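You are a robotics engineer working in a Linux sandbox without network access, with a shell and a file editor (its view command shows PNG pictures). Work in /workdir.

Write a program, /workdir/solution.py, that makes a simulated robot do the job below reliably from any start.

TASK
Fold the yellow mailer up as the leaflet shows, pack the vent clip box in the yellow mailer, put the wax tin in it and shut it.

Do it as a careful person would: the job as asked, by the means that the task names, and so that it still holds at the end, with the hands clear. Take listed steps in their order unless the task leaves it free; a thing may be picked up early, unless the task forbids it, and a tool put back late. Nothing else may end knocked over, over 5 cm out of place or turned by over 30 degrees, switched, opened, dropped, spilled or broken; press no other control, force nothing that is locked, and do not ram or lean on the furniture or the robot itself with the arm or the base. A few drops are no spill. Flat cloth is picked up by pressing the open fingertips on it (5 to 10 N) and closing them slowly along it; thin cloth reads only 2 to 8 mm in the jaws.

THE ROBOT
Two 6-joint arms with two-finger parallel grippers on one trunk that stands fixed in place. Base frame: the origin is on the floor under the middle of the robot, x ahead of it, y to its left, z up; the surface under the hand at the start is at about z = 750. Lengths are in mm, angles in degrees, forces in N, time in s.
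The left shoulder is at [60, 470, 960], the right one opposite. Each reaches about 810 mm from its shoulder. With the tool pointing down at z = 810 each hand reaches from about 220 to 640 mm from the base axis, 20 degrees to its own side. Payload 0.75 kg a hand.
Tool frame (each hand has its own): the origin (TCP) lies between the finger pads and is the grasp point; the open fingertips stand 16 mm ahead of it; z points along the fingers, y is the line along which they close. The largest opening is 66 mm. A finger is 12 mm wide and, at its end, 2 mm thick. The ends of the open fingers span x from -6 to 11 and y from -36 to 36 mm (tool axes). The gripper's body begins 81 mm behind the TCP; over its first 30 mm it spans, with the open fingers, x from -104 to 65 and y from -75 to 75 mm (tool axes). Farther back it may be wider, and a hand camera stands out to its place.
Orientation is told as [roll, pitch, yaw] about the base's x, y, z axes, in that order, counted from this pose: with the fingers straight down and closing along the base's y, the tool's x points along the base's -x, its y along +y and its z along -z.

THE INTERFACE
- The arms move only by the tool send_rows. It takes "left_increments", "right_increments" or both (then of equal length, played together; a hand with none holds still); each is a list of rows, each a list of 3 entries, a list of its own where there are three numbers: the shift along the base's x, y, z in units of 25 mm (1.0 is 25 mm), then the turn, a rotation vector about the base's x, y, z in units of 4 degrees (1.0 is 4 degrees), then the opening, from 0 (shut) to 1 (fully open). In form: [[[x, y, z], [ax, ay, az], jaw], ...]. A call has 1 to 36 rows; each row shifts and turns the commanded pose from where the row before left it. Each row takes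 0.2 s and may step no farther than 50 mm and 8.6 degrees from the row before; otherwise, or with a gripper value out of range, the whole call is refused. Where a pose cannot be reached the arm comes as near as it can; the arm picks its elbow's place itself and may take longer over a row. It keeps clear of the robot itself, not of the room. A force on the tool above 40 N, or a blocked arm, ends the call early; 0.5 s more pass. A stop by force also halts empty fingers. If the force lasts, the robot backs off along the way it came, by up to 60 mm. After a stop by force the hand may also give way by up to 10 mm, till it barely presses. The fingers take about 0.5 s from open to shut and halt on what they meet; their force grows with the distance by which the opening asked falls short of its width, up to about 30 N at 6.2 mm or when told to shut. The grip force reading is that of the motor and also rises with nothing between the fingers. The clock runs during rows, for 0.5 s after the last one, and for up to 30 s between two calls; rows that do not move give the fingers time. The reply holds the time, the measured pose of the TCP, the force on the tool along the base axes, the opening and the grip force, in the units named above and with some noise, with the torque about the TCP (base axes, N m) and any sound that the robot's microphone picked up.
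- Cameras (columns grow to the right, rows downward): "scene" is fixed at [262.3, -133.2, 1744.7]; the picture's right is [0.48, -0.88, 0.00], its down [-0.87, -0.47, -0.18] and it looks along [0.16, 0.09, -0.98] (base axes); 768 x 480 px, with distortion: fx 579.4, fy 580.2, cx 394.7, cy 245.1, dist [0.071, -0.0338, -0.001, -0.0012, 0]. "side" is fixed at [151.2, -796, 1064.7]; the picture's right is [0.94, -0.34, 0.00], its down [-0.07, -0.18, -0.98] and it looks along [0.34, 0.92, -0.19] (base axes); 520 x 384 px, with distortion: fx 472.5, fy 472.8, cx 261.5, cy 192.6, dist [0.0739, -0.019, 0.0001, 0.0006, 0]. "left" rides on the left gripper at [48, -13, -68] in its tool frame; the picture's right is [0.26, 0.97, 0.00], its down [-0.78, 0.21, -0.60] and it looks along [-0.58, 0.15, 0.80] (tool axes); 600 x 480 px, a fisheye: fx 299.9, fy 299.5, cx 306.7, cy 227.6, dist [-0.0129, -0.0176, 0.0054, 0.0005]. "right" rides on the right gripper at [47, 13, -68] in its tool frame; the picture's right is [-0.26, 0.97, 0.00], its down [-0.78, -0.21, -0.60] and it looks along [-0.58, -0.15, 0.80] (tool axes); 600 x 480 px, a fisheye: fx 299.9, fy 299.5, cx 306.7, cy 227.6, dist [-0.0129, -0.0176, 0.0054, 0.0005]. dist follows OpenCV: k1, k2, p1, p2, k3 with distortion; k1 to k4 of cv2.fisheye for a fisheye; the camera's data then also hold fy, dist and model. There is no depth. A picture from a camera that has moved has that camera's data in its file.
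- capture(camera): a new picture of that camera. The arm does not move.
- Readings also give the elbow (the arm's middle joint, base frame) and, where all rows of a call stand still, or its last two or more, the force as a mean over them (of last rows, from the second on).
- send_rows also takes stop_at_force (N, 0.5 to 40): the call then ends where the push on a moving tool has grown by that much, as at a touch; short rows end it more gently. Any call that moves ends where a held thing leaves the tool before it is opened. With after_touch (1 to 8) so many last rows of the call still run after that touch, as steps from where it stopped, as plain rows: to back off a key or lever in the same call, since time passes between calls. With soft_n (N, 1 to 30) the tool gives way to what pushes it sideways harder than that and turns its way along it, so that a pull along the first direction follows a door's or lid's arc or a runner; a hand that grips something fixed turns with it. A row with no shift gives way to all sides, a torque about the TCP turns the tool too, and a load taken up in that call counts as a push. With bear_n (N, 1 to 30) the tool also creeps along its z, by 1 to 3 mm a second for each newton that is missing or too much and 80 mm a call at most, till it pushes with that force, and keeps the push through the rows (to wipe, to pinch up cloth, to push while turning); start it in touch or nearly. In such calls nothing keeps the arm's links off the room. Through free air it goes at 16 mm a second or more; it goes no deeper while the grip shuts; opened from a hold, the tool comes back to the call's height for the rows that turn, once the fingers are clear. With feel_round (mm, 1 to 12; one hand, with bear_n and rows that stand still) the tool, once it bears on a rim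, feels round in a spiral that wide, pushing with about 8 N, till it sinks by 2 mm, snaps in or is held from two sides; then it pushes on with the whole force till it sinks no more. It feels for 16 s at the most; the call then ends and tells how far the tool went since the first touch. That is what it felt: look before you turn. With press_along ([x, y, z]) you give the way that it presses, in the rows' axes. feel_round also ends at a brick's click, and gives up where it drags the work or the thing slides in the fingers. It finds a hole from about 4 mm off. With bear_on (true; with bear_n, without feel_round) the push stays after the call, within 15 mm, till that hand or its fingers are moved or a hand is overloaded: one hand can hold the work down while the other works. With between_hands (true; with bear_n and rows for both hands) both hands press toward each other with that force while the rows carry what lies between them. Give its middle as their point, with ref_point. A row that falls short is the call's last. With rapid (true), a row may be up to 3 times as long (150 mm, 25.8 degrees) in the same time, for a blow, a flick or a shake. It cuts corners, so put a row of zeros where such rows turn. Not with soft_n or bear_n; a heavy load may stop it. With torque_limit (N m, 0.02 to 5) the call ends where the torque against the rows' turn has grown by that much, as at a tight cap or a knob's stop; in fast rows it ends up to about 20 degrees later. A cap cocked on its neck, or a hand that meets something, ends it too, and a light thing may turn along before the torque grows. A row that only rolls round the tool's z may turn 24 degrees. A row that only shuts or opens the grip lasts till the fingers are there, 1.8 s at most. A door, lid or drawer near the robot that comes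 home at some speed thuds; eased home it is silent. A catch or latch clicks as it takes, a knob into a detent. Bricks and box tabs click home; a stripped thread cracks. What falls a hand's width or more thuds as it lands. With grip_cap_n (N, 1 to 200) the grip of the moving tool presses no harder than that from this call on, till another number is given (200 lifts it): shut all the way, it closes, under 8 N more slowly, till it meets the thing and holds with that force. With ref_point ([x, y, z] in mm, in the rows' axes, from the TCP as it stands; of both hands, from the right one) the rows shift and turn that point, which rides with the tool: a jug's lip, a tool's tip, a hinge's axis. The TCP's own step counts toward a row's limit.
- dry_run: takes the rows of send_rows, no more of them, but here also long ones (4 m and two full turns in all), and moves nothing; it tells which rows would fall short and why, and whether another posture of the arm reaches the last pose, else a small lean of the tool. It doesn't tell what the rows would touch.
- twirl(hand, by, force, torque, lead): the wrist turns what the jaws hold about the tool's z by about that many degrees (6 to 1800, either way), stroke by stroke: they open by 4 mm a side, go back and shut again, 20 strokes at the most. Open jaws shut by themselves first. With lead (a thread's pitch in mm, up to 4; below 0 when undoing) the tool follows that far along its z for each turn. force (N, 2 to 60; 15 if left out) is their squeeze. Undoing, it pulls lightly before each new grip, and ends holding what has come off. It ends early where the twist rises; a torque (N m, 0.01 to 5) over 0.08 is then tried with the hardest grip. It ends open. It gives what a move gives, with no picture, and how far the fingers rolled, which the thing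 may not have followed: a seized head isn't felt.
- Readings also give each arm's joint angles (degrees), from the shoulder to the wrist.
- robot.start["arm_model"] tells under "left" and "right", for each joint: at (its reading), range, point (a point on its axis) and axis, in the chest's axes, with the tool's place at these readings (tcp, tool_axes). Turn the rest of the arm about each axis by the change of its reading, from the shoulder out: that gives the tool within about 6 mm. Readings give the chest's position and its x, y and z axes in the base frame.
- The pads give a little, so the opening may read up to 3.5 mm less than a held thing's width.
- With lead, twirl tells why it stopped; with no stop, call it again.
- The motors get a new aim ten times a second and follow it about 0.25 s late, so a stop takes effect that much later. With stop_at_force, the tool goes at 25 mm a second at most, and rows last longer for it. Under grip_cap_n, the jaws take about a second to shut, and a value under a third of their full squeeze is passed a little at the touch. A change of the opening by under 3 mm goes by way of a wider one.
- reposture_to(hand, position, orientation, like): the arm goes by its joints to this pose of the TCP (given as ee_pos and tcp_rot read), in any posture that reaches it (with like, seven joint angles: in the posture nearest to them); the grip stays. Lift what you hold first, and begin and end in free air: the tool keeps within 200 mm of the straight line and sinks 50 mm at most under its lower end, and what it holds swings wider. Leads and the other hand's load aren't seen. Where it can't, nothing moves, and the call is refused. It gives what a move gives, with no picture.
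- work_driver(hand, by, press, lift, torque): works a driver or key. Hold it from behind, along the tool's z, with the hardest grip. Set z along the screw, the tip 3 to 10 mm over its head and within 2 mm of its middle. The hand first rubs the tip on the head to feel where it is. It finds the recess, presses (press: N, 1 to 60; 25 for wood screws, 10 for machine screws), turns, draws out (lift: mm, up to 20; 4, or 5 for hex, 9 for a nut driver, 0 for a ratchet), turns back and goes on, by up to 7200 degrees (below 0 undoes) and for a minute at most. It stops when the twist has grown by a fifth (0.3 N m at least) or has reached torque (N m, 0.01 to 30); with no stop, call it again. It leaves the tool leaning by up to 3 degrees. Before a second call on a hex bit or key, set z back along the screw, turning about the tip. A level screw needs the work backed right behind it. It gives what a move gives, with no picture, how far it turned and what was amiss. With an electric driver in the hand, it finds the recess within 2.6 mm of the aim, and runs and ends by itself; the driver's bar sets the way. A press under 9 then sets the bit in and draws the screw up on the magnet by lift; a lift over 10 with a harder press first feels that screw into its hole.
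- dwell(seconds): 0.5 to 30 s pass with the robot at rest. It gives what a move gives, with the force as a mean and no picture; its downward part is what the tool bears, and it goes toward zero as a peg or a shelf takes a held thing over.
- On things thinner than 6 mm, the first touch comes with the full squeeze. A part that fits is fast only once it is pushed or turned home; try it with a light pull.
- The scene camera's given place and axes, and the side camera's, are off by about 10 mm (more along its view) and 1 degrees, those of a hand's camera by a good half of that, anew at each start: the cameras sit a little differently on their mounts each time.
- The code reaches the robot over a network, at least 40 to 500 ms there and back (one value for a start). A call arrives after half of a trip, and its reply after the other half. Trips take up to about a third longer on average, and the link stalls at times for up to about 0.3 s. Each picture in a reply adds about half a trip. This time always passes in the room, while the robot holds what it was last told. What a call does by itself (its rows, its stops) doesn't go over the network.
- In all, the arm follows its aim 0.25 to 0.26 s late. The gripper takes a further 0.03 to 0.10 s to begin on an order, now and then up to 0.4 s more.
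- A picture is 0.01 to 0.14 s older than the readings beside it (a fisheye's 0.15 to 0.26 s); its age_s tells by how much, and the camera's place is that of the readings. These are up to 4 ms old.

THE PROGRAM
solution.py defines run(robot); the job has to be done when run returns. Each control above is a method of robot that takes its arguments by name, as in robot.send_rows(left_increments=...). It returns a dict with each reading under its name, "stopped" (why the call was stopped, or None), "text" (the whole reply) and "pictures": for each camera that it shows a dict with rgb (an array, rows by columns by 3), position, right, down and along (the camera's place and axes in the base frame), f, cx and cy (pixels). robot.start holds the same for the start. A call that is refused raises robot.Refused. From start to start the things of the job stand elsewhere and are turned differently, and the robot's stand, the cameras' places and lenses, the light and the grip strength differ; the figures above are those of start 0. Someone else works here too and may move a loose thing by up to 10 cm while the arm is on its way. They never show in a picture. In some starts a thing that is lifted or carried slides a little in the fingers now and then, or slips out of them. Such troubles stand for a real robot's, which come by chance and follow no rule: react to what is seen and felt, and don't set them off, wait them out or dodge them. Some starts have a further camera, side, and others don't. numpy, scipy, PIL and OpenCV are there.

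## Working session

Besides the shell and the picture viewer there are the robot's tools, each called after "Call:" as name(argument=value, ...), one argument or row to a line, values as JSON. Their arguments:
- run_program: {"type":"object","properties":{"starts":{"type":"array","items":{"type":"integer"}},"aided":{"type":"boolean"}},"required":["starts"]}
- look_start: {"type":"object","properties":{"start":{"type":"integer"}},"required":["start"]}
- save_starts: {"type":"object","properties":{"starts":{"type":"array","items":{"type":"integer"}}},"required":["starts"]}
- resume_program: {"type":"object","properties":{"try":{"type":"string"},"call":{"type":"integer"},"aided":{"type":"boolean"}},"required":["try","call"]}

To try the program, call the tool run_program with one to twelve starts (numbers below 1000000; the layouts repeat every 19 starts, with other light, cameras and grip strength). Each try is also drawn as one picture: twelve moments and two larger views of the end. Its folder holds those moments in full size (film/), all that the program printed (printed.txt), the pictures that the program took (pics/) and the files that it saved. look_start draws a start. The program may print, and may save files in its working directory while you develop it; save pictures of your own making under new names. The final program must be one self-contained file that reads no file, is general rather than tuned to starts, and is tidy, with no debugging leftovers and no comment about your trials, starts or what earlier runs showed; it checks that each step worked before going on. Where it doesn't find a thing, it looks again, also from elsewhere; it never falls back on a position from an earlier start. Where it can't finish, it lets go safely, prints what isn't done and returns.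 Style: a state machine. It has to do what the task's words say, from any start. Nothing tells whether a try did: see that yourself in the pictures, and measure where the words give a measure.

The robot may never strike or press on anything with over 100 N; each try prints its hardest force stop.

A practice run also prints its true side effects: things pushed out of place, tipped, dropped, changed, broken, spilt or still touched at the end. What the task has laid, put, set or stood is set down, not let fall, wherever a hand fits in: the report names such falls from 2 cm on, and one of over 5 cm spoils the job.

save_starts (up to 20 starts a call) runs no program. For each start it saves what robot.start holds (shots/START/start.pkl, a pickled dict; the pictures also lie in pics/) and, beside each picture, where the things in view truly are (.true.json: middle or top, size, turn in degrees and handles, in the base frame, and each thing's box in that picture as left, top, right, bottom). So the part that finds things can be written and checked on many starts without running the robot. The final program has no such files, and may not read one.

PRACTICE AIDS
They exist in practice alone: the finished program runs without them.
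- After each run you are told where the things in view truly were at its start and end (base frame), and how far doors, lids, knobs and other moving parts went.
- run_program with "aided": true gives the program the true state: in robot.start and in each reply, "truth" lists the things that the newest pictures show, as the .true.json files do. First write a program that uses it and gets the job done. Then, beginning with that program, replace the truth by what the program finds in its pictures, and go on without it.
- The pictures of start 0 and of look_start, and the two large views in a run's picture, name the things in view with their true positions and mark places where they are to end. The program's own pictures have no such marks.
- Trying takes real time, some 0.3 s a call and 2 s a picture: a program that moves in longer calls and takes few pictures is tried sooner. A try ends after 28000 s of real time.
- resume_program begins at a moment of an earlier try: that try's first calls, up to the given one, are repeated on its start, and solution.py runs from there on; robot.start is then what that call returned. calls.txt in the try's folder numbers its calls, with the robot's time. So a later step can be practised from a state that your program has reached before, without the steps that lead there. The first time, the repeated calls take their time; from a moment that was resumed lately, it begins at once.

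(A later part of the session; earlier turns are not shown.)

```bash
cd /workdir && cat prog/72_folds.py
```

```text
# ---------------------------------------------------------------- the folding moves

CREASE_TIME = 7.0       # a crease that is held bent for this long springs back less


class Folder(Bench):
    """The hands' moves on the mailer. Each begins in free air beside it."""

    def press(self, arm, local, force):
        """Hold the card down with the fingertips, so that the force reads about this much."""
        self.holding[arm.hand] = 'press'
        self.body.send(self.path(arm).to(local, push=(0, 0, 14 - force), speed=5).wait(2))
        more = np.clip(force - arm.force[2], -6, 12)
        self.body.send(self.path(arm).to(push=(0, 0, 14 - force - more), rows=2).wait(1))
        self.note('press', more, arm.force[2])

    def pinch(self, arm, how):
        """Shut the fingers on the card that stands between them."""
        self.holding[arm.hand] = how
        self.body.send(self.path(arm).to(gap=0, rows=3).wait(2))
        if arm.width < 1.0:
            raise Trouble('the fingers missed the %s' % how)

    def let_go(self, *arms):
        """End the hands' holds on the mailer, and take them to rest."""
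        paths = []
        for arm in arms:
            how, path = self.holding.pop(arm.hand, None), self.path(arm)
            if how:
                path.to(path.reached, push=NO_PUSH, rows=2)
            if how == 'press':
                path.by((0, 0, 15), speed=8).by((-10, -25, 60))
            elif how == 'side':
                path.to(gap=30, rows=2).to(astride(50, -89, 6), speed=12).to(astride(80, -91, 14), speed=12).by((-20, -70, 30))
            elif how:
                path.to(gap=30, rows=2).to(backed(path.here, 100 if how == 'lid' else 60), speed=15).by((-10, -90, 10))
            paths += [path] if how else []
        if paths:
            self.body.move(*paths)
        self.rest(*arms)

    def back_off(self, arm):
        """Draw a hand that may be touching the card back along its fingers, and then out to its side."""
        path = self.path(arm)
        balls = hand_balls(arm, arm.width)
        if (card_distance(apply(inverse(self.frame) @ arm.tool, balls[:, :3]), self.angles) - balls[:, 3]).min() < 45:
            self.body.move(path.to(backed(path.here, 70), speed=8).by((-10, -70, 20), speed=15))

    def drag_blank(self):
        """Slide the blank under both hands to its working place."""
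        body, hold = self.body, pressing(30, -110, 2, 31, 0)
        body.move(*(self.path(arm).swing(lifted(hold, 70), gap=FULL_GAP) for arm in self.arms))
        self.look()
        body.move(*(self.path(arm).to(lifted(hold, 70)).to(lifted(hold, 13)) for arm in self.arms), within=1.5)
        self.holding = dict.fromkeys(HANDS, 'press')
        body.send(*(self.path(arm).to(hold, push=(0, 0, -7), speed=4).wait(1) for arm in self.arms))
        way = [between(self.frame, self.home, t) @ inverse(self.frame) for t in np.linspace(0, 1, 7)[1:]]
        shifts = [(way[-1] @ arm.tool - arm.tool)[:3, 3] for arm in self.arms]
        goals = [arm.tool[:3, 3] + shift * (1 + min(0.45, 6 / np.linalg.norm(shift))) for arm, shift in zip(self.arms, shifts)]
        body.send(*(Path(arm).through([step @ arm.aim for step in way], speed=9).wait(1) for arm in self.arms))
        for _ in range(3):
            misses = [(goal - arm.tool[:3, 3]) * (1, 1, 0) for arm, goal in zip(self.arms, goals)]
            if np.abs(misses).max() > 1.2:
                body.send(*(Path(arm).by(0.8 * miss, speed=3).wait(1) for arm, miss in zip(self.arms, misses)))
        self.see('dragged', a=self.left)
        self.frame = self.home
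        self.let_go(*self.arms)

    def hook_front(self, depth):
        """Hook a finger under the front wall where it overhangs the table, and bend it up."""
        body, left, right, path = self.body, self.left, self.right, self.path
        v, hold = -35, pressing(12, -25, 2, 36, 10)
        body.move(path(left).swing(lifted(hold, 60), gap=50).to(lifted(hold, 12)),
                  path(right).swing(hooking((-109, v, 80), 12, 8), gap=FULL_GAP).to(hooking((-109, v, 20), 12, 8)), within=1.5)
        self.press(left, hold, 27)
        for lean in (13, 10, 7, 4):
            try:
                body.move(path(right).to(hooking((-109, v, 3), lean - 1, 8), speed=6).to(hooking((-107, v, -8), lean, 8), speed=4))
                lift = path(right).to(hooking((depth - 105, v, -7), lean + 2, 8), speed=2).wait(1)
                lift.to(hooking((depth - 102, v, 2), lean + 4, 8), speed=3).to(hooking((depth - 98, v, 12), lean + 7, 10), speed=3)
                for angle, back, out in ((30, 25, 12), (45, 30, 14), (60, 28, 15), (80, 24, 15)):
                    lift.to(hooking(on_front(angle, 47, v), back, out), speed=5,
                            push=crease_force(angle, 0, 180, 55) * np.array((sin(angle), 0, cos(angle))))
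                body.send(lift.wait(2))
                break
            except Refusal:
                continue
        self.see('front up', a=right, y=33)
        body.move(path(right).to(hooking((-103, v, 34), 25, 15), push=NO_PUSH, speed=8).by((-5, -10, 60)))
        self.expect({'front': 34})

    def crease_back(self):
        """Hold the back wall down and tip the floor up about their crease, then lay the floor down again."""
        body, left, right, path = self.body, self.left, self.right, self.path
        v, hold = -40, pressing(85, -35, 2, 38, 40)
        over = path(left)
        if self.holding.pop('left', None):
            over.by((0, 0, 25), push=NO_PUSH, speed=8)
        else:
            over.swing(lifted(hold, 70))
        body.move(over.to(lifted(hold, 25), gap=20).to(lifted(hold, 10)),
                  path(right).swing(hooking((-108, v, 90), 20, 12), gap=FULL_GAP).to(hooking((-105, v, 18), 20, 12), speed=12),
                  within=1.5)
        self.press(left, hold, 29)

        def tilting(angle):
            share = min(1, angle / 30)
            point = np.array((-86, v, 18)) * (1 - share) + share * np.array((-71, v, 33))
            return hooking(apply(about((HALF_DEPTH, 0, 0), Y, angle), point), 30 - angle / 4, 12 + angle / 8)

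        def riding(angle):
            return moved((76 - 76 * cos(angle), 0, 76 * sin(angle)), ON_FLAP)

        lift = path(right)
        for angle in range(0, 76, 5):
            lift.to(tilting(angle), push=np.array((sin(angle + 20), 0, cos(angle + 20))) * (1 + angle / 40), speed=8)
        body.send(lift.wait(20))
        self.see('tilted', a=right, y=33)
        body.send(path(right).through([tilting(angle) for angle in (65, 55, 45)], push=NO_PUSH, speed=10).by((-15, 0, 45)))
        del self.holding['left']
        body.move(path(right).to(hooking((-60, -130, 180), 15, 15)).swing(REST),
                  path(left).by((0, 0, 30), push=NO_PUSH, speed=6).by((30, -60, 60)).to(lifted(riding(42), 60), gap=62).to(riding(52)))
        body.send(path(left).through([riding(angle) for angle in np.linspace(47, 5, 8)], speed=8))
        self.press(left, ON_FLAP, 31)
        self.expect({'back': 39})

    def hold_flap(self, arm):
        """Hold the mailer down by the flat side flap on this hand's side."""
        if arm.hand not in self.holding:
            self.body.move(self.path(arm).swing(moved((0, -30, 60), ON_FLAP), gap=62).to(lifted(ON_FLAP, 12)))
            self.press(arm, ON_FLAP, 31)

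    def bend_front(self, limit):
        """Bend the front wall well past upright, so that it springs back to about upright."""
        body, arm, path = self.body, self.right, self.path
        v, rest = 30, self.angles['front']
        start = on_front(max(rest - 12, 18), 61, v)
        body.move(path(arm).swing(hooking(start + (-3, -60, 85), 20, 10), gap=FULL_GAP).by((0, 60, -20)).to(hooking(start, 20, 10), speed=12))
        push = path(arm)
        for angle, r, back in ((30, 48, 25), (45, 46, 30), (60, 47, 28), (80, 50, 24), (100, 50, 20), (120, 50, 18), (limit, 50, 18)):
            if angle > rest - 8:
                push.to(hooking(on_front(angle, r, v), back, 10), speed=6,
                        push=crease_force(angle, 30, 180, 52) * np.array((sin(angle), 0, cos(angle))))
        body.send(push.wait(2))
        self.see('front bent', a=arm, y=33)
        body.dwell(CREASE_TIME)
        self.expect({'front': 0.59 * limit})
        self.expect({'left front ear': -5, 'right front ear': -5}, 4)
        body.move(path(arm).through([hooking(on_front(angle, 50, v), 18, 10) for angle in (120, 100, 80, 70)], push=NO_PUSH, speed=12)
                  .by((0, 0, 50)).by((0, -110, 20)))

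    def bend_back(self, limit):
        """Reach in behind the lid from the side and bend the back wall well past upright."""
        body, arm, path = self.body, self.right, self.path
        rest = self.angles['back']
        stages = [stage for stage in ((45, 146, -58, 70, 8, -40), (55, 140, -58, 68, 20, -38), (70, 110, -58, 62, 36, -35),
                                      (88, 70, -58, 52, 42, -30), (105, 54, -55, 42, 40, -22), (120, 52, -55, 35, 35, -10),
                                      (limit, 52, -55, 30, 30, 0)) if stage[0] > rest]
        entry = poking(on_back(rest, 148, -58, 28), 70, 5, -40)
        beside = moved((0, -85, 0), entry)
        body.move(path(arm).swing(moved((-90, -40, 70), beside), gap=0).to(beside).to(entry, speed=15))
        push = path(arm)
        for angle, r, v, tilt, toward, roll in stages:
            push.to(poking(on_back(angle, r, v, 3), tilt, toward, roll), speed=6,
                    push=crease_force(angle, 40, 180, r) * np.array((-sin(angle), 0, cos(angle))))
        body.send(push.wait(2))
        self.see('back bent', a=arm)
        body.dwell(CREASE_TIME)
        self.expect({'back': 0.58 * limit})
        back = path(arm)
        for angle, tilt, toward in ((120, 35, 35), (100, 45, 40), (85, 50, 42), (72, 55, 42)):
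            back.to(poking(on_back(angle, 52, -60, 3), tilt, toward, -20), push=NO_PUSH, speed=12)
        body.move(back.by((10, -100, 20)).by((-40, -50, 40)))

    def fold_ear(self, arm, wall):
        body, path = self.body, self.path
        ear, way, rest = 'right %s ear' % wall, (-1 if wall == 'front' else 1), self.angles[wall]

        def at(angle, e=32, off=2.5, flex=0):
            angles = {wall: rest + flex, ear: angle}
            return poking(behind(ear, angles, way * (HALF_DEPTH + 18), -EAR_HINGE - e, off), 52, 0), inward(ear, angles)

        body.move(path(arm).swing(lifted(at(0, 75, 22)[0], 25), gap=0).to(at(0, 30, 22)[0], speed=12))
        push = path(arm)
        for angle in (-5, 20, 40, 60, 80, 100, 115, 130, 142):
            place, normal = at(angle, flex=8 * min(1, angle / 60))
            push.to(place, push=crease_force(max(angle, 0), 0, 53, 32) * normal, speed=6)
        body.send(push.wait(2))
        self.see(wall + ' ear', a=arm)
        body.dwell(CREASE_TIME)
        self.expect({'%s %s ear' % (arm.hand, wall): 85})
        body.move(path(arm).through([at(angle, flex=4)[0] for angle in (120, 100, 80)], push=NO_PUSH, speed=10).by((0, -75, 15)))

    def get_under_first(self, arm):
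        """Tip the mailer up by its front wall, so that this hand can get under the flap on its side."""
        body, path, holder, pinch = self.body, self.path, self.other(arm), pinching(self.angles['front'])
        body.move(path(holder).swing(moved((0, -30, 0), backed(pinch, 85)), gap=30).to(backed(pinch, 38), speed=15),
                  path(arm).swing(moved((0, -50, 50), UNDER_FLAP), gap=0), within=1.5)
        body.move(path(holder).to(pinch, speed=10))
        self.pinch(holder, 'front wall')
        body.move(path(arm).to(moved((0, -32, 0), UNDER_FLAP)), path(holder).to(lifted(pinch, 34), speed=6))
        self.see('lifted', a=arm)
        self.holding[arm.hand] = 'flap'
        body.move(path(arm).to(UNDER_FLAP, speed=8))
        body.send(path(holder).to(pinch, speed=6).wait(1))
        self.let_go(holder)
        self.expect({arm.hand + ' outer': 7, arm.hand + ' top': 5, arm.hand + ' inner': 4}, 4)

    def clamp_ears(self, arm):
        """Pull both walls upright by the ears on this hand's side, and hold the mailer down by them."""
        body, path, angles = self.body, self.path, self.angles
        wall = (angles['front'] + angles['back']) / 2
        ear = (angles[arm.hand + ' front ear'] + angles[arm.hand + ' back ear']) / 2
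        place, gap = on_ears(wall, ear)
        body.move(path(arm).swing(moved((0, -40, 60), place), gap=gap).to(lifted(place, 35)).to(lifted(place, 10), speed=12), within=1.5)
        self.holding[arm.hand] = 'ears'
        clamp = path(arm).to(place, speed=4).to(push=(0, 0, -6), rows=2)
        for t in np.linspace(0.1, 1, 10):
            place, gap = on_ears(wall + (94 - wall) * t, ear + (104 - ear) * t)
            clamp.to(place, gap=gap, push=(0, 0, -6 - 6 * t))
        place, gap = on_ears(89, 104)
        body.send(clamp.wait(2).to(place, gap=gap, push=(0, 0, -9), rows=3).wait(2))
        self.expect({'front': 87, 'back': 87})
        self.expect({arm.hand + ' front ear': 103, arm.hand + ' back ear': 103}, 8)
        self.see('clamped', a=arm)

    def get_under_second(self, arm):
        """Tip the mailer up by its finished side, so that this hand can get under the other flap."""
        body, path, holder = self.body, self.path, self.other(arm)
        grip = astride(24)
        body.move(path(holder).swing(moved((-20, -50, 30), astride(80, -91, 14)), gap=30).to(astride(80, -91, 14)),
                  path(arm).swing(moved((0, -50, 50), UNDER_FLAP), gap=0), within=1.5)
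        body.move(path(holder).to(astride(50, -89, 6), speed=12).to(grip, speed=10), within=1.5)
        self.pinch(holder, 'side')
        body.move(path(arm).to(moved((0, -32, 0), UNDER_FLAP)),
                  path(holder).to(lifted(about((0, -HALF_WIDTH - CARD / 2, 0), X, 11) @ grip, 8), speed=3))
        self.see('lifted', a=arm)
        self.holding[arm.hand] = 'flap'
        body.move(path(arm).to(UNDER_FLAP, speed=8))
        body.send(path(holder).to(about(grip[:3, 3] + TIP * grip[:3, 2], X, -4) @ grip, speed=3).to(push=(0, 0, -7), rows=2).wait(1))
        self.see('under', a=arm)

    def roll_side(self, arm):
        """From under the flap: stand the outer wall up, roll the inner one over the ears and press its tabs home."""
        body, path, hand = self.body, self.path, arm.hand
        roll = path(arm)
        for outer, inner, s, tilt, back, gap in ((20, 4, 42, 48, -5, 0), (35, 8, 42, 48, -3, 0), (52, 14, 42, 46, 0, 10),
                                                 (70, 24, 42, 42, 4, 35), (84, 36, 42, 36, 9, 54), (88, 47, 42, 28, 14, 54),
                                                 (90, 60, 43, 18, 21, 48), (90, 72, 46, 10, 27, 40)):
            angles = {'right outer': outer, 'right top': inner, 'right inner': inner}
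            point = behind('right inner', angles, -10 + inner / 8, -INNER_HINGE - s, 2.5)
            roll.to(tip_at(point, slanted(back, tilt), -X, gap / 2 + 0.7), gap=gap, speed=7)
        self.holding[hand] = 'side'
        body.send(roll.wait(1))
        self.see('90 72', hand, a=arm, y=-arm.side * gap / 2)
        body.heard = ''
        body.send(path(arm).to(astride(17, -79, 3), gap=40, speed=4).to(astride(26, out=4), gap=12, rows=8).wait(2))
        self.see('in', hand, a=arm)
        self.expect({hand + ' outer': 90, hand + ' top': 82, hand + ' inner': 98})
        self.expect({hand + ' front ear': 90, hand + ' back ear': 90}, 2)
        return self.seat_tabs(arm)

    def seat_tabs(self, arm):
        """Stroke down the doubled wall, then squeeze it and roll the hand, which draws the inner wall down."""
        body, path = self.body, self.path
        for _ in range(3):
            body.send(path(arm).to(gap=7).wait(2).to(astride(17, out=4), push=(0, 0, -8), rows=6).wait(1))
            self.see('stroked', a=arm)
            body.send(path(arm).to(gap=1).wait(2).to(astride(19, out=-5), rows=6).wait(2))
            self.see('rolled', a=arm)
            if 'click' in body.heard:
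                return True
            body.send(path(arm).to(gap=12, push=NO_PUSH).wait(2).to(astride(27, out=4), rows=4))
        return False

    def hold_lid(self, arm):
        if self.holding.get(arm.hand) != 'lid':
            hold = on_lid(self.angles['back'])
            self.body.move(self.path(arm).swing(moved((-10, -80, 10), backed(hold, 105)), gap=40).to(backed(hold, 100)), within=2)
            self.body.move(self.path(arm).to(hold, speed=15), within=1.5)
            self.pinch(arm, 'lid')
            upright = pose(on_lid(86)[:3, :3], on_lid(89)[:3, 3])
            self.body.send(self.path(arm).to(push=(0, 0, -8), rows=3).to(upright, push=(0, 0, -12), speed=4, rows=2).wait(1))

    def fold_wing(self, arm):
        body, path = self.body, self.path
        start = at_wing(0, 42, 10)
        body.move(path(arm).swing(moved((-10, -100, 15), start), gap=10).by((35, 30, 0)).to(moved((14, 0, 0), start), speed=12), within=2)
        fold = path(arm)
        for angle, toward, gap in ((0, 42, 10), (30, 35, 14), (60, 25, 33), (90, 14, 42), (120, 8, 36), (140, 6, 26), (156, 5, 12)):
            fold.to(at_wing(angle, toward, gap), gap=gap, speed=6)
        body.send(fold.wait(2))
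        self.see('wing', a=arm)
        body.dwell(CREASE_TIME)
        self.expect({arm.hand + ' wing': 90})
        back = path(arm)
        for angle, toward, gap in ((140, 6, 28), (120, 8, 38), (90, 10, 46), (70, 10, 50)):
            back.to(at_wing(angle, toward, gap), gap=gap, speed=10)
        body.move(back.by((0, -70, 15)))

    def crease_tuck(self, arm):
        """From the hold on the lid: take the tuck and turn it about its crease."""
        body, path = self.body, self.path
        body.move(path(arm).to(push=NO_PUSH, rows=2).to(gap=14, rows=2).to(with_tuck(0, 0), speed=8), within=1.5)
        self.pinch(arm, 'tuck')
        body.send(path(arm).to(push=(0, 0, -8), rows=3).wait(1).through([with_tuck(7, tuck) for tuck in (10, 25, 40, 55, 70, 85)], push=(2, 0, -10), speed=6).wait(2))
        self.see('tuck', a=arm)
        body.dwell(CREASE_TIME / 2)
        body.send(path(arm).through([with_tuck(5, tuck) for tuck in (70, 52)], push=(0, 0, -3), speed=8).to(gap=24, push=NO_PUSH, rows=3))
        del self.holding[arm.hand]
        self.expect({'tuck': 48})
        self.expect({'lid': 0}, 3)
        body.move(path(arm).to(backed(with_tuck(5, 52), 55), speed=12).by((0, -110, 10)))

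    def close_lid(self, arm):
        """Squeeze the tuck toward the lid, bring both down so that the tuck enters behind the front wall, and press."""
        body, path = self.body, self.path
        lid, tuck = self.angles['lid'] + self.angles['back'] - 90, self.angles['tuck']
        start = lid_hand(on_tuck(lid, tuck), -10, 21)
        body.move(path(arm).swing(moved((-25, -110, 65), start), gap=40).to(moved((-15, 0, 60), start)).to(lifted(start, 10), speed=12), within=1.5)
        self.holding[arm.hand] = 'press'
        fold = path(arm).to(start, speed=4)
        for tuck, lean, gap in ((65, -10, 38), (80, -10, 36), (95, -12, 33), (108, -14, 28)):
            fold.to(lid_hand(on_tuck(10, tuck), lean, gap / 2 + 0.7), gap=gap, push=(1, 0, -5), speed=3)
        for lid, tuck, push in ((12, 118, 5), (25, 118, 6), (36, 118, 5), (47, 118, 3), (58, 118, 2), (72, 112, 2)):
            place, gap = on_corner(lid, tuck)
            fold.to(place, gap=gap, push=(0, 0, -push), speed=4)
            if lid in (12, 58, 72): body.send(fold.wait(1)); self.see('%d %d' % (lid, tuck), 'left', a=arm); fold = path(arm)
        for lid, lean, gap in ((73, 18, 36), (80, 10, 46), (86, 10, 48), (91, 12, 48)):
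            fold.to(lid_hand(on_top(lid), lean, -gap / 2 - 0.7), gap=gap, push=(0, 0, -3 - (lid - 60) / 5), speed=4)
        body.send(fold.wait(2))
        self.see('home', a=arm)
        body.send(path(arm).to(lid_hand(on_top(91), 24, -24.7), speed=4).to(lid_hand(on_top(91), 24, -13.7), gap=26, rows=6).wait(2))
        self.see('squared', a=arm)
        body.dwell(CREASE_TIME)
        body.send(path(arm).to(lid_hand(on_top(91), 24, -20.7), gap=40, rows=3))
        self.expect({'lid': 90, 'tuck': 88})
        self.expect({'back': 90, 'front': 86}, 3)
```

```bash
cd /workdir && ls runs | tail -20 && ls runs/053_start4 | head && python3 sm.py 053 4 -a | cut -c1-260 | sed -n 1,90p
```

```text
043_start14
044_start14
045_start14
046_start14
047_start14
048_start14
049_start14
050_start0
050_start14
051_start14
052_start1
052_start15
052_start4
052_start8
053_start11
053_start2
053_start3
053_start4
053_start5
053_start9
calls.txt
film
film.png
log.txt
moves.pkl
pics
printed.txt
rec.pkl
solution.py
state_1.pkl
## 053_start4
1.survey@0 off [ 3.5 -1.3] edge 257 blank [378 115 15]
2.make_room@25 aside vent clip box [423.8 334.5 -90. ] [564. 294.] <held> <put>
3.make_room@49 aside wax tin [ 342.8 -186.     0. ] [ 558. -186.] <held> TILT[-0 0 -2] <put>
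4.make_room@70 72 tin scene [496 -398 0] 0.71 true[557 -187 758 14]
5.place_blank@72 |[29 84 15] TILT[-0 0 -2] |[12 9 2]
6.place_blank@90 |[12 9 2] |[5 0 1]
7.place_blank@106 |[5 0 1] |[-0 0 1]
8.lift_front@123 <front up> F 71 |[2 -1 1] F 35
9.lift_back@137 <tilted> M[35 1 0] TILT[47 -0 77] F 55 B 77 |[-2 2 0] F 36 B 38
10.stand_front@154 <front bent> F 140 LFE -7 RFE -7 |[0 2 1] F 84 B 38
11.stand_back@163 <back bent> B 138 |[-1 2 0] F 83 B 82
12.right_ears@173 <front ear> F 77 RFE 143 |[-1 2 0] F 77 B 81 RFE 88
13.right_ears@182 <back ear> B 71 RBE 140 |[-0 2 1] F 77 B 72 RBE 87
14.left_ears@191 <front ear> LFE 147 |[0 3 0] F 75 B 72 LFE 89
15.left_ears@205 <back ear> TILT[2 1 0] LBE 145 |[1 3 0] F 75 B 72 LBE 88
16.left_side@214 |[1 3 0] F 76 B 72 <lifted> M[0 -2 -1] TILT[23 -0 13] F 63 |[5 -12 0] F 77 B 72 <clamped> |[5 -12 0] F 91 B 85 RFE 107 RBE 101 <90 72> M[3 -9 0] F 91 B 86 LO 89 LT 74 LI 71 RFE 116 RBE 109 <in> M[1 -7 1] F 91 B 85 LO 90 LT 69 LI 108 RFE 114 RB
17.left_side@273 | q0.15[4 -11 20] e[59 -97 2] TILT[47 -0 80] F 73(83) B 125 LFE 14(87) LBE 90 LO -14(42) LT 23(36) LI 47(59) RFE 86 RBE 83 | q0.12[-46 127 -37] e[54 50 -54] TILT[47 -0 80] F 88(83) B 8 LFE 61(87) LBE -0(86) LO 95(42) LT 91(36) LI 103(59) RFE 8
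18.left_side@286 | q0.10[12 -4 12] e[70 -93 -6] TILT[47 -0 80] F 60(83) B 129 LFE 31(87) LBE 90 LO 74(42) LT 82(36) LI 98(59) RFE 85 RBE 85 | q0.12[-48 129 -38] e[53 53 -56] TILT[47 -0 80] F 92(83) B 8 LFE 65(87) LBE 3(86) LO 95(42) LT 81(36) LI 98(59) RFE 85 
19.left_side@299 | q0.09[-41 132 -42] e[60 53 -59] TILT[47 -0 80] F 75(83) B 7 LFE 91 LBE 5(86) LO 151(42) LT 82(36) LI 98(59) RFE 85 RBE 71 | q0.15[3 -19 20] e[56 -104 3] TILT[47 -0 80] F 77(83) B 132 LFE 6(87) LBE 90 LO 2(42) LT -14(36) LI 16(59) RFE 89 RBE 
20.left_side@312 | q0.06[-43 120 -42] e[55 42 -60] TILT[47 -0 80] F 81 B 5 LFE 61(87) LBE 11(86) LO 105(42) LT 82(36) LI 98(59) RFE 85 RBE 80 | q0.12[-48 132 -37] e[54 56 -55] TILT[47 -0 80] F 95(83) B -7 LFE 67(87) LBE 14(86) LO 98(42) LT 83(36) LI 98(59) RFE
```

```bash
cd /workdir && cat devwrap.py b2.py sm.py pg.py ed.py
```

```text
# ---------------------------------------------------------------- dev wrapper
import pickle, base64, zlib, time, sys, types, traceback
_m=types.ModuleType('sol'); sys.modules['sol']=_m
def _reg():
    for n,c in list(globals().items()):
        if isinstance(c,type) and c.__module__ in('<run_path>','__main__','sol'): c.__module__='sol'; setattr(_m,n,c)
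_logf=open('log.txt','w')
_print=print
def print(*a,**k): _print(*a,**k,file=_logf,flush=True)
np.set_printoptions(precision=1, suppress=True, linewidth=200)
#TRUTH
class Spy:
    def __init__(self, robot, calls=0, truth=None):
        self.r=robot; self.start=robot.start; self.Refused=robot.Refused; self.calls=calls; self.truth=truth or {}; self.log=[]; self.fresh={}; self.t=0; self.note(robot.start); self.pics=[]
    def note(self,r):
        self.t=r.get('time',self.t)
        if r.get('pictures'): self.fresh={t['name']:t for t in r.get('truth') or []}; self.truth.update(self.fresh)
    def send_rows(self,**k):
        r=self.r.send_rows(**k); self.calls+=1; self.note(r)
        self.log.append((self.calls,k,{a:b for a,b in r.items() if a not in('pictures','text','truth')}))
        known=('time','left_','right_','chest','left joints','right joints','stops so far')
        for l in r['text'].split('\n'):
            if not l.startswith(known): print('   !',self.calls,l[:200])
        return r
    def capture(self,camera):
        r=self.r.capture(camera=camera); self.calls+=1; self.note(r); self.pics.append((self.calls,camera,dict(self.truth),self.fresh)); return r
    def dwell(self,**k):
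        r=self.r.dwell(**k); self.calls+=1; self.note(r); return r
    def state(self,n=1):
        fresh={}
        for p in self.pics[-n:]: fresh.update(p[3])
        if 'yellow mailer' not in self.truth: return None
        x,ang=truth_state(self.truth,fresh,True); return x,ang,{TNAME.get(n[14:]) for n in fresh}
def rl(v): return '['+' '.join('%.0f'%a for a in v)+']'
class Dev(Job):
    off=None; n=0
    def enter(s):
        spy=s.body.robot; s.n+=1; _reg(); s.body.robot=None; c=s.carried
        s.carried=c and (c[0].name,)+c[1:]
        pickle.dump((spy.calls,s,spy.truth),open('state_%d.pkl'%s.n,'wb')); s.body.robot=spy; s.carried=c
        print('==',s.n,s.state,'call',spy.calls,'t%.0f'%spy.t)
        pickle.dump(REC,open('rec.pkl','wb'))
        if s.state in STOP or s.n>=LIMIT[0]: raise SystemExit
    def note(s,*w): print('  ',*w)
    def true_frame(s,x):
        if s.off is None: s.off=s.frame@inverse(flat_pose(*x[:3])); print('   off',s.frame[:2,3]-x[:2],'edge %.0f'%s.table.edge,'blank',rl(x[:3]))
        return s.off@flat_pose(*x[:3])
    def calibrate(s):
        Job.calibrate(s); st=s.body.robot.state()
        if st: s.true_frame(st[0])
    def seen(s,fit):
        spy=s.body.robot; st=spy.state(3); F,A=fit.state(fit.x)
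        REC.append(dict(kind='look',call=spy.calls,state=s.state,cameras=[v.camera for v in fit.views],frame=s.frame,angles=dict(s.angles),slack=dict(s.slack),x=fit.x,truth=st and (s.true_frame(st[0]),st[1],st[2])))
        o='   look%d %.2f/%d %s'%(spy.calls,fit.share,fit.count,rl(flat_place(inverse(s.home)@F)))
        if st:
            e=flat_place(inverse(s.true_frame(st[0]))@F); o+=' e'+rl(e) if np.abs(e).max()>1.5 else ''
            o+=' TILT'+rl(st[0][3:]) if np.abs(st[0][3:]).max()>2 else ''
        for n in CREASES:
            t=st[1].get(n,0) if st else A[n]; big=abs(A[n]-t)>(4 if n in st[2] else 999) if st else False
            if s.slack.get(n,0)>6 and not(n[-3:] in('top','ner','ter') and abs(A[n]-90)<12) or big or (n in('front','back') and s.slack.get(n,0)>3): o+=' %s %.0f'%(SHORT[n],A[n])+('(%.0f%s)'%(t,'' if n in st[2] else '?') if big else '')
        print(o)
    def spotted(s,thing,place,camera):
        spy=s.body.robot; t=spy.fresh.get(thing.name); o='   spot%d %s %s %s %.2f'%(spy.calls,thing.name[-3:],camera,None if place is None else rl(place),thing.score); tp=None
        if t and s.off is not None:
            tp=flat_place(s.off@flat_pose(*t['centre'][:2],t['yaw'])); o+=' true'+rl(np.r_[tp[:2],t['centre'][2],(tp[2]+90)%180-90])
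        arm=s.body.arms.get(camera); REC.append(dict(kind='spot',call=spy.calls,thing=thing.name,cam=camera,camera=arm.camera if arm else s.scene,mount=arm and arm.mount,width=arm and arm.width,true=tp,place=place)); print(o)
    def see(s,label,*cams,a=None,y=0):
        spy=s.body.robot; o='   %-9s %s F%s w%.1f'%(label,rl(apply(inverse(s.frame)@a.tool,(FINGER_X,y,TIP))),rl(a.force),a.width)
        if spy.truth:
            for c in (cams if PICS else ())+('scene',): s.body.picture(c)
            x,ang,fr=spy.state(); e=flat_place(inverse(s.frame)@s.true_frame(x)); o+=' @%d'%spy.calls+(' M'+rl(e) if np.abs(e).max()>2 else '')
            o+=' TILT'+rl(x[3:]) if np.abs(x[3:]).max()>2 else ''
            o+=''.join(' %s%s %.0f'%(SHORT[n],'' if n in fr else '?',ang.get(n,0)) for n in CREASES if n in fr and abs(ang.get(n,0)-s.angles[n])>4 or n in ALSO.get(label.split()[0],'').replace('$',a.hand).split(','))
        print(o)
REC=[]
ALSO=dict.fromkeys(('in','stroked','rolled','90'),'front,back,$ top'); ALSO['squared']='front,back,lid'
def run(robot):
    _reg()
    if BLOB:
        calls,job,truth=pickle.loads(zlib.decompress(base64.b64decode(BLOB))); job.body.robot=Spy(robot,calls,truth); job.tries[job.state]-=1; job.n-=1
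        if job.carried: job.carried=(BOX if job.carried[0]==BOX.name else TIN,)+job.carried[1:]
    else: job=Dev(Spy(robot))
    LIMIT[0]+=job.n
    send=Body.send
    def logged(self,*paths,free=False):
        n=max(len(p.steps) for p in paths)
        if job.frame is not None:
            rec=dict(kind='path',call=self.robot.calls+1,label=job.state,free=free,frame=job.frame,angles=dict(job.angles),q={h:a.q for h,a in self.arms.items()},steps={h:[(a.aim,a.gap)]*n for h,a in self.arms.items()},moving=[p.arm.hand for p in paths])
            for p in paths: p.wait(n-len(p.steps)); rec['steps'][p.arm.hand]=[x[:2] for x in p.steps]
            REC.append(rec)
        send(self,*paths,free=free)
    Body.send=logged
    try: job.run()
    except SystemExit: pass
    except Exception: print(traceback.format_exc())
    print('end t%.0f'%job.body.robot.t); pickle.dump(REC,open('rec.pkl','wb')); pickle.dump(job.body.robot.log,open('moves.pkl','wb'))
# b2.py [-r run n] [-s state,state] [-n max states] [-p] [-x extra.py]
import sys,base64,zlib,glob,argparse,pickletools
p=argparse.ArgumentParser(); p.add_argument('-r',nargs=2); p.add_argument('-s',default=''); p.add_argument('-n',type=int,default=45); p.add_argument('-p',action='store_true'); p.add_argument('-x'); a=p.parse_args()
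src=''.join(open(f).read() for f in sorted(glob.glob('prog/[0-9]*.py')))
h=open('src/dev_head.py').read(); w=open('devwrap.py').read().replace('#TRUTH',h[h.index('TNAME='):h.index('class Spy')])
blob=None
if a.r:
    run=sorted(glob.glob(f'runs/{a.r[0]}*'))[0]; raw=open(f'{run}/state_{a.r[1]}.pkl','rb').read(); blob=base64.b64encode(zlib.compress(raw)).decode()
    print(run,'call',next(x for o,x,_ in pickletools.genops(raw) if o.name.startswith('BININT')))
open('solution.py','w').write(src+w+f'\nBLOB={blob!r}\nSTOP={a.s.split(",")!r}\nLIMIT=[{a.n+1}]\nPICS={a.p}\n'+(open(a.x).read() if a.x else ''))
# sm.py run [-a]: condensed logs
import sys,glob,re
for r in sorted(glob.glob('/workdir/runs/%s*'%sys.argv[1])):
    if len(sys.argv)>2 and sys.argv[2][0]!='-' and not any(r.endswith('start'+a) for a in sys.argv[2].split(',')): continue
    print('##',r[14:]); o=''
    for l in open(r+'/log.txt'):
        l=l.strip()
        if l.startswith('=='):
            w=l.split(); o+='\n%s.%s@%s'%(w[1],w[2],w[4]); continue
        if l.startswith('look'):
            m=re.match(r'look\d+ (\S+)/(\d+) (\[.*?\])(.*)',l); rest=m.group(4)
            o+=' |'+(' q'+m.group(1) if float(m.group(1))<.65 else '')+m.group(3)+rest; continue
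        if l.startswith('spot'):
            m=re.match(r'spot\d+ (\w+) (\w+) (None|\[.*?\]) (\S+)( true\[(.*)\])?',l)
            if m.group(3)=='None' or not m.group(5): o+=' '+l[4:]
            else:
                a=list(map(float,m.group(3)[1:-1].split())); b=list(map(float,m.group(6).split()))
                if max(abs(a[0]-b[0]),abs(a[1]-b[1]))>(6 if m.group(2)=='scene' else 3) or float(m.group(4))<.74 or m.group(1)=='box' and abs((a[2]-b[3]+90)%180-90)>5: o+=' '+l[4:]
            continue
        if l.startswith(('press','calib','ahead','click True','dragged')) or 'left the tool' in l and not re.search('pack|room',o.split('\n')[-1]): continue
        if 'heard: click' in l: o+=' click'; continue
        m=re.match(r'([\w ]+?) +(\[.*?\]) F\[(.*?)\] w(\S+)( @\d+)?(.*)',l)
        if m:
            f=max(abs(float(x)) for x in m.group(3).split()); rest=m.group(6)
            if m.group(1) in('held','put','lifted','under','tilted','clamped','front ear','back ear','front up') and f<25 and 'M[' not in rest and '-a' not in sys.argv: continue
            if m.group(1) in('lifted','tilted','front up') and '-a' not in sys.argv: continue
            if m.group(1) in('90 72','in','stroked','12 118','58 118','72 112','tuck','under','front bent','back bent','wing','home') and f<30 and '-a' not in sys.argv: continue
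            o+=' <%s>%s%s'%(m.group(1),' F%.0f'%f if f>=25 else '',rest); continue
        o+=' '+l
    print(o[1:] if '-a' in sys.argv else re.sub(r'(\d+)\.(\w{1,2})\w*?_(\w)\w*@',r'\1\2\3@',o[1:]).replace('\n',' ; '))
# offline: load the program parts and the dev helpers
import glob as _g
for _f in sorted(_g.glob('/workdir/prog/[0-9]*.py')): exec(compile(open(_f).read(),_f,'exec'))
_d=open('/workdir/dev.py').read(); exec(_d[_d.index('\n'):])
_d=open('/workdir/geom.py').read(); exec(_d[_d.index('from scipy.spatial import'):].replace('def draw(','def draw3(').replace('return draw(','return draw3(').replace('def clear(','def gclear(').replace('fmt(clear(','fmt(gclear('))
_d=open('/workdir/src/dev_head.py').read(); exec(_d[_d.index('TNAME='):_d.index('class Spy')])
import time
def overlay(fit,H=320):
    out=[]; poses,pts=SKIN.shape(*fit.state(fit.x))
    for v,s in zip(fit.views,fit.shifts(fit.x)):
        d=v.draw(poses,pts,s); im=(np.dstack([v.yellow*v.known,d,(1-v.known)*.7])*255).clip(0,255).astype(np.uint8)
        ys,xs=np.nonzero(d>.5)
        if len(ys): im=im[max(0,ys.min()-15):ys.max()+15,max(0,xs.min()-15):xs.max()+15]
        k=min(H*1.25/im.shape[1],H/im.shape[0]); out.append(cv2.resize(im,None,fx=k,fy=k))
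    return out
def rundir(r): return sorted(glob.glob('/workdir/runs/%s'%(r if '_' in r else r+'*')))[-1]
def recs(r,kind): return [x for x in pickle.load(open(rundir(r)+'/rec.pkl','rb')) if x['kind']==kind]
def callpic(r,call):
    d=rundir(r); calls=[l.split() for l in open(d+'/calls.txt')]
    fs=sorted(glob.glob(d+'/pics/*.png'),key=lambda f:int(os.path.basename(f).split('_')[0])); fs=[f for f in fs if not os.path.basename(f).startswith('000')]
    caps=[int(c[0]) for c in calls if c[-1]=='capture']
    return loadpic(fs[caps.index(call)-len(caps)][:-4])
def views_of(r,rec): return [View(callpic(r,rec['call']-2+k),c) for k,c in enumerate(rec['cameras'])]
def sub(f,*pairs):
    s=open('/workdir/prog/'+f).read()
    for a,b in zip(pairs[::2],pairs[1::2]):
        assert a in s,(f,a); s=s.replace(a,b)
    open('/workdir/prog/'+f,'w').write(s)
def between(f,a,b,new):
    s=open('/workdir/prog/'+f).read(); i=s.index(a); j=s.index(b,i) if b else len(s)
    open('/workdir/prog/'+f,'w').write(s[:i]+new+s[j:])
```

```bash
cd /workdir && for s in 4 5; do echo "#### $s"; awk '/^== .* left_side/{c++} c==1' runs/053_start$s/log.txt | cut -c1-220; done; for r in 053_start2 053_start9 053_start11 052_start1 052_start8 052_start15 050_start0; do echo "#### $r"; awk '/^== .* left_side/{c++} /^== .* right_side/{c=5} c==1' runs/$r/log.txt | grep -v look | cut -c1-200; done
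```

```text
#### 4
== 16 left_side call 214 t545
   look219 0.88/403 [1 3 0] F 76 B 72
   lifted    [-12 234 8] F[-5 1 4] w0.1 @226 M[0 -2 -1] TILT[23 -0 13] F 63
   look233 0.86/353 [5 -12 0] F 77 B 72
   clamped   [-1 -63 50] F[5 4 2] w13.7 @236
   look239 0.90/237 [5 -12 0] F 91 B 85 RFE 107 RBE 101
   90 72     [-5 50 29] F[-3 6 4] w39.8 @242 M[3 -9 0] F 91 B 86 LO 89 LT 74 LI 71 RFE 116 RBE 109
   ! 243 stopped in row 13 (left hand): the held thing left the tool; the commanded pose is now the measured one
   in        [-5 80 27] F[0 -0 -1] w12.8 @244 M[1 -7 1] F 91 B 85 LO 90 LT 69 LI 108 RFE 114 RBE 106
   stroked   [-3 81 20] F[-3 -2 21] w9.6 @246 M[1 -7 0] F 91 B 85 LT 73 LI 107 RBE 105
   rolled    [-4 82 21] F[-6 10 19] w8.1 @248 M[1 -7 1] F 90 B 85 LT 73 LI 107 RBE 106
   stroked   [2 90 18] F[-7 9 22] w8.8 @251 F 91 B? 81 LT 70 LI 110 RFE 85 RBE 76
   rolled    [2 89 18] F[-4 9 16] w8.5 @253 F 87 B? 81 LT 72 LI 109 RFE 85 RBE 78
   stroked   [1 93 11] F[-6 8 12] w8.8 @256 M[-2 5 1] F 86 B? 81 LT 67 LI 113 RFE 80 RBE 71
   rolled    [0 94 11] F[-2 8 6] w8.7 @258 M[-2 5 2] F 86 B? 80 LT 71 LI 109 RFE 80 RBE 71
   click False
   look265 0.08/21 [-32 126 -43] e[67 45 -60] TILT[47 -0 80] F 79 B 75 LO 90(42) LT 82(36) LI 98(59) RFE 85 RBE 85
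   look269 0.14/70 [5 -35 19] e[53 -120 1] TILT[47 -0 80] F 92(83) B 85 LO -8(42) LT -1(36) LI 24(59) RFE 85 RBE 85
   look273 0.17/72 [1 -23 19] e[53 -107 1] TILT[47 -0 80] F 90(83) B 85 LO 17(42) LT 82(36) LI 98(59) RFE 84(79) RBE 85
While folding the left side: the mailer is not seen as expected.
#### 5
== 17 left_side call 224 t466
   look229 0.88/408 [8 8 -1] F 75 B 72
   lifted    [-11 235 9] F[-2 1 5] w0.0 @236 M[-1 -3 -0] TILT[22 -0 12] F 63
   look243 0.86/339 [9 -3 -0] F 76 B 72
   clamped   [0 -66 51] F[2 1 6] w12.4 @246 B 81 RBE 89
   look249 0.87/231 [11 -2 -0] F 91 B 82 RFE 104 RBE 103(89)
   90 72     [-3 49 30] F[-3 3 4] w40.3 @252 M[0 -7 -1] F 91 B 82 LO 89 LT 73 LI 68 RFE 111 RBE 96
   ! 253 stopped in row 13 (left hand): the held thing left the tool; the commanded pose is now the measured one
   in        [-5 82 26] F[-1 0 0] w12.6 @254 M[-1 -6 -0] F 91 B 82 LFE 89 LO 90 LT 68 LI 107 RFE 109 RBE 93
   stroked   [-4 81 21] F[-8 3 25] w9.3 @256 M[-1 -7 -1] F 91 B 82 LT 69 LI 111 RFE 109 RBE 83
   rolled    [-4 82 23] F[-7 11 22] w8.3 @258 M[-1 -7 -1] F 91 B 82 LT 68 LI 112 RBE 84
   stroked   [2 89 19] F[-8 10 22] w9.2 @261 F 91 B? 81 LT 69 LI 111 RFE 90 RBE 78
   rolled    [2 88 21] F[-7 13 22] w8.8 @263 F 91 B? 81 LT 68 LI 112 RFE 88 RBE 81
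   stroked   [3 90 17] F[-7 10 20] w9.3 @266 M[-2 1 -1] F 91 B? 80 LT 69 LI 111 RFE 88 RBE 77
   rolled    [3 90 17] F[0 5 10] w8.8 @268 M[-2 1 -0] F 87 B? 81 LT 72 LI 108 RFE 88 RBE 77
   click False
   look275 0.11/34 [-42 69 -53] e[39 27 -57] TILT[47 0 77] F 96(82) B 81 LBE 90(84) LO 65(41) LT 52(38) LI 73(65) RFE 85 RBE 85
   look279 0.07/33 [-11 -10 1] e[63 -54 -4] TILT[47 0 77] F 91 B 69 LBE 90(84) LO -7(41) LT 90(38) LI 99(65) RFE 85 RBE 85
   look283 0.05/23 [22 1 -10] e[97 -46 -15] TILT[47 0 77] F 95(82) B 87 LBE 90(84) LO 15(41) LT 96(38) LI 99(65) RFE 83(88) RBE 85
While folding the left side: the mailer is not seen as expected.
#### 053_start2
== 14 left_side call 157 t367
   lifted    [-13 234 9] F[-6 1 5] w0.2 @168 M[-3 -1 -0] TILT[24 0 12] F 64 LFE 91
   clamped   [-1 -63 50] F[3 4 4] w12.7 @179
   90 72     [-5 51 31] F[-3 5 4] w40.6 @185 M[2 -9 1] F 89 B 89 LFE 89 LO 89 LT 98 LI 43 RFE 111 RBE 110
   in        [-5 80 28] F[4 -11 -6] w13.9 @187 M[-0 -7 1] F 89 B 89 LFE 89 LO 89 LT 74 LI 99 RFE 110 RBE 109
   ! 188 heard: click
   stroked   [-2 82 18] F[-5 5 12] w9.3 @189 M[1 -7 0] F 88 B 88 LT 81 RBE 109
   rolled    [-4 83 18] F[-6 10 13] w8.7 @191 M[-0 -7 1] F 87 B 89 LT 81 RFE 109 RBE 110
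   click True
#### 053_start9
== 15 left_side call 197 t455
   lifted    [-13 234 8] F[-4 1 5] w0.0 @208 M[-3 1 -0] TILT[23 -0 13] F 64
   clamped   [-1 -63 51] F[4 2 2] w12.9 @220
   90 72     [-6 50 29] F[-3 6 4] w40.6 @226 M[2 -8 1] F 86 B 85 LO 90 LT 97 LI 46 RFE 112
   in        [-6 80 27] F[4 -11 -6] w12.8 @228 M[-1 -6 1] TILT[2 1 0] F 86 B 85 LO 90 LT 72 LI 103
   stroked   [-4 82 23] F[-10 12 21] w8.9 @230 M[-0 -6 1] F 86 B 85 LT 74 LI 106
   ! 231 heard: click
   rolled    [-4 82 22] F[-5 11 18] w9.0 @232 M[-0 -6 1] F 86 B 85 LT 81
   click True
#### 053_start11
== 15 left_side call 185 t408
   lifted    [-13 235 10] F[-5 2 3] w0.0 @195 TILT[22 -0 12] F 64
   clamped   [-1 -65 50] F[4 4 1] w12.9 @208 B 81 RBE 98
   90 72     [-5 49 30] F[-4 7 4] w40.2 @214 M[1 -7 0] F 88 B 82 LBE 90 LO 90 LT 90 LI 50
   ! 215 stopped in row 13 (left hand): the held thing left the tool; the commanded pose is now the measured one
   in        [-4 82 27] F[-2 3 1] w15.0 @216 M[-0 -7 1] F 87 B 82 LBE 89 LO 90 LT 70 LI 105
   ! 217 heard: click
   stroked   [-2 82 19] F[-1 -4 19] w9.3 @218 M[0 -8 1] F 87 B 82 LT 81 RBE 92
   rolled    [-2 82 19] F[-3 6 17] w8.5 @220 M[0 -8 1] F 86 B 82 LT 83 RFE 92 RBE 87
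   click True
#### 052_start1
== 13 left_side call 187 t482
   lifted    [-11 233 10] F[-3 1 4] w0.0 @197 M[-1 -2 -0] TILT[23 -0 11] F 65
   clamped   [-0 -64 50] F[5 4 3] w13.3 @208 RFE 107
   90 72     [-5 52 30] F[-3 6 5] w40.4 @214 M[1 -7 -0] F 89 B 86 LO 89 LT 98 LI 43 RFE 113 RBE 108
   ! 215 stopped in row 13 (left hand): the held thing left the tool; the commanded pose is now the measured one
   in        [-5 83 26] F[-1 4 0] w15.1 @216 M[-0 -5 0] F 88 B 86 LO 90 LT 71 LI 105
   ! 217 heard: click
   stroked   [-3 82 24] F[-7 6 27] w8.9 @218 M[1 -7 -0] F 88 B 86 LT 81
   rolled    [-3 83 23] F[-6 8 19] w8.8 @220 M[1 -7 -0] F 88 B 85 LT 83 RBE 84
   click True
#### 052_start8
== 12 left_side call 159 t431
   lifted    [-12 235 8] F[-4 3 5] w0.1 @169 M[-2 -2 -0] TILT[22 -1 13] F 65
   clamped   [-2 -65 49] F[2 2 5] w12.5 @182 RFE 114 RBE 88
   90 72     [-6 50 31] F[-3 7 4] w39.7 @188 M[2 -11 1] F 91 B 86 LO 90 LT 98 LI 45 RFE 126 RBE 96
   in        [-8 80 29] F[4 -12 -7] w13.2 @190 M[-1 -7 2] TILT[2 1 0] F 91 B 86 LO 90 LT 72 LI 103 RFE 125 RBE 95
   ! 191 heard: click
   stroked   [-5 81 21] F[-8 10 19] w9.2 @192 M[0 -7 1] F 91 B 86 LT 81 RFE 125 RBE 93
   rolled    [-5 81 21] F[-7 16 16] w8.4 @194 M[0 -7 1] F 91 B 86 LT 83 RFE 125 RBE 95
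   click True
#### 052_start15
== 14 left_side call 199 t432
   lifted    [-13 234 8] F[-4 1 5] w0.1 @210 M[-0 -4 -0] TILT[21 -1 12] F 64
   clamped   [-2 -65 50] F[0 2 3] w12.9 @222 RBE 98
   90 72     [-4 50 31] F[-3 5 4] w39.7 @228 M[4 -11 1] F 86 B 85 LO 90 LT 97 LI 45 RFE 113
   ! 229 stopped in row 13 (left hand): the held thing left the tool; the commanded pose is now the measured one
   in        [-4 83 27] F[-1 -0 1] w12.1 @230 M[2 -6 1] F 86 B 85 LO 90 LT 70 LI 107
   ! 231 heard: click
   stroked   [-2 83 19] F[-2 -2 17] w9.1 @232 M[2 -7 0] F 86 B 85 LT 81 RFE 104 RBE 90
   rolled    [-2 83 19] F[-2 5 15] w8.6 @234 M[2 -7 1] F 83 B 85 LT 82 RFE 89 RBE 83
   click True
#### 050_start0
== 12 left_side call 164 t399
   lifted    [-12 235 9] F[-4 1 4] w0.0 @176 M[-1 -2 -1] TILT[24 -0 11] F 62
   clamped   [-0 -65 50] F[6 4 4] w13.4 @187
   84 36     [-8 56 87] F[-4 6 4] w53.7 @192 M[1 -9 0] LO 90 LT 38 LI 15 RFE 113 RBE 108
   90 72     [-5 50 29] F[-3 4 4] w40.3 @194 M[1 -9 0] LO 89 LT 96 LI 47 RFE 113 RBE 107
   ! 195 stopped in row 13 (left hand): the held thing left the tool; the commanded pose is now the measured one
   in        [-4 82 23] F[1 -4 0] w12.8 @196 M[-1 -7 1] LO 90 LT 78 LI 101 RFE 112
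   ! 197 heard: click
   down      [-4 82 22] F[-2 -1 24] w8.5 @198 M[-1 -8 0] LO 90 LT 82 LI 98
   click True
```

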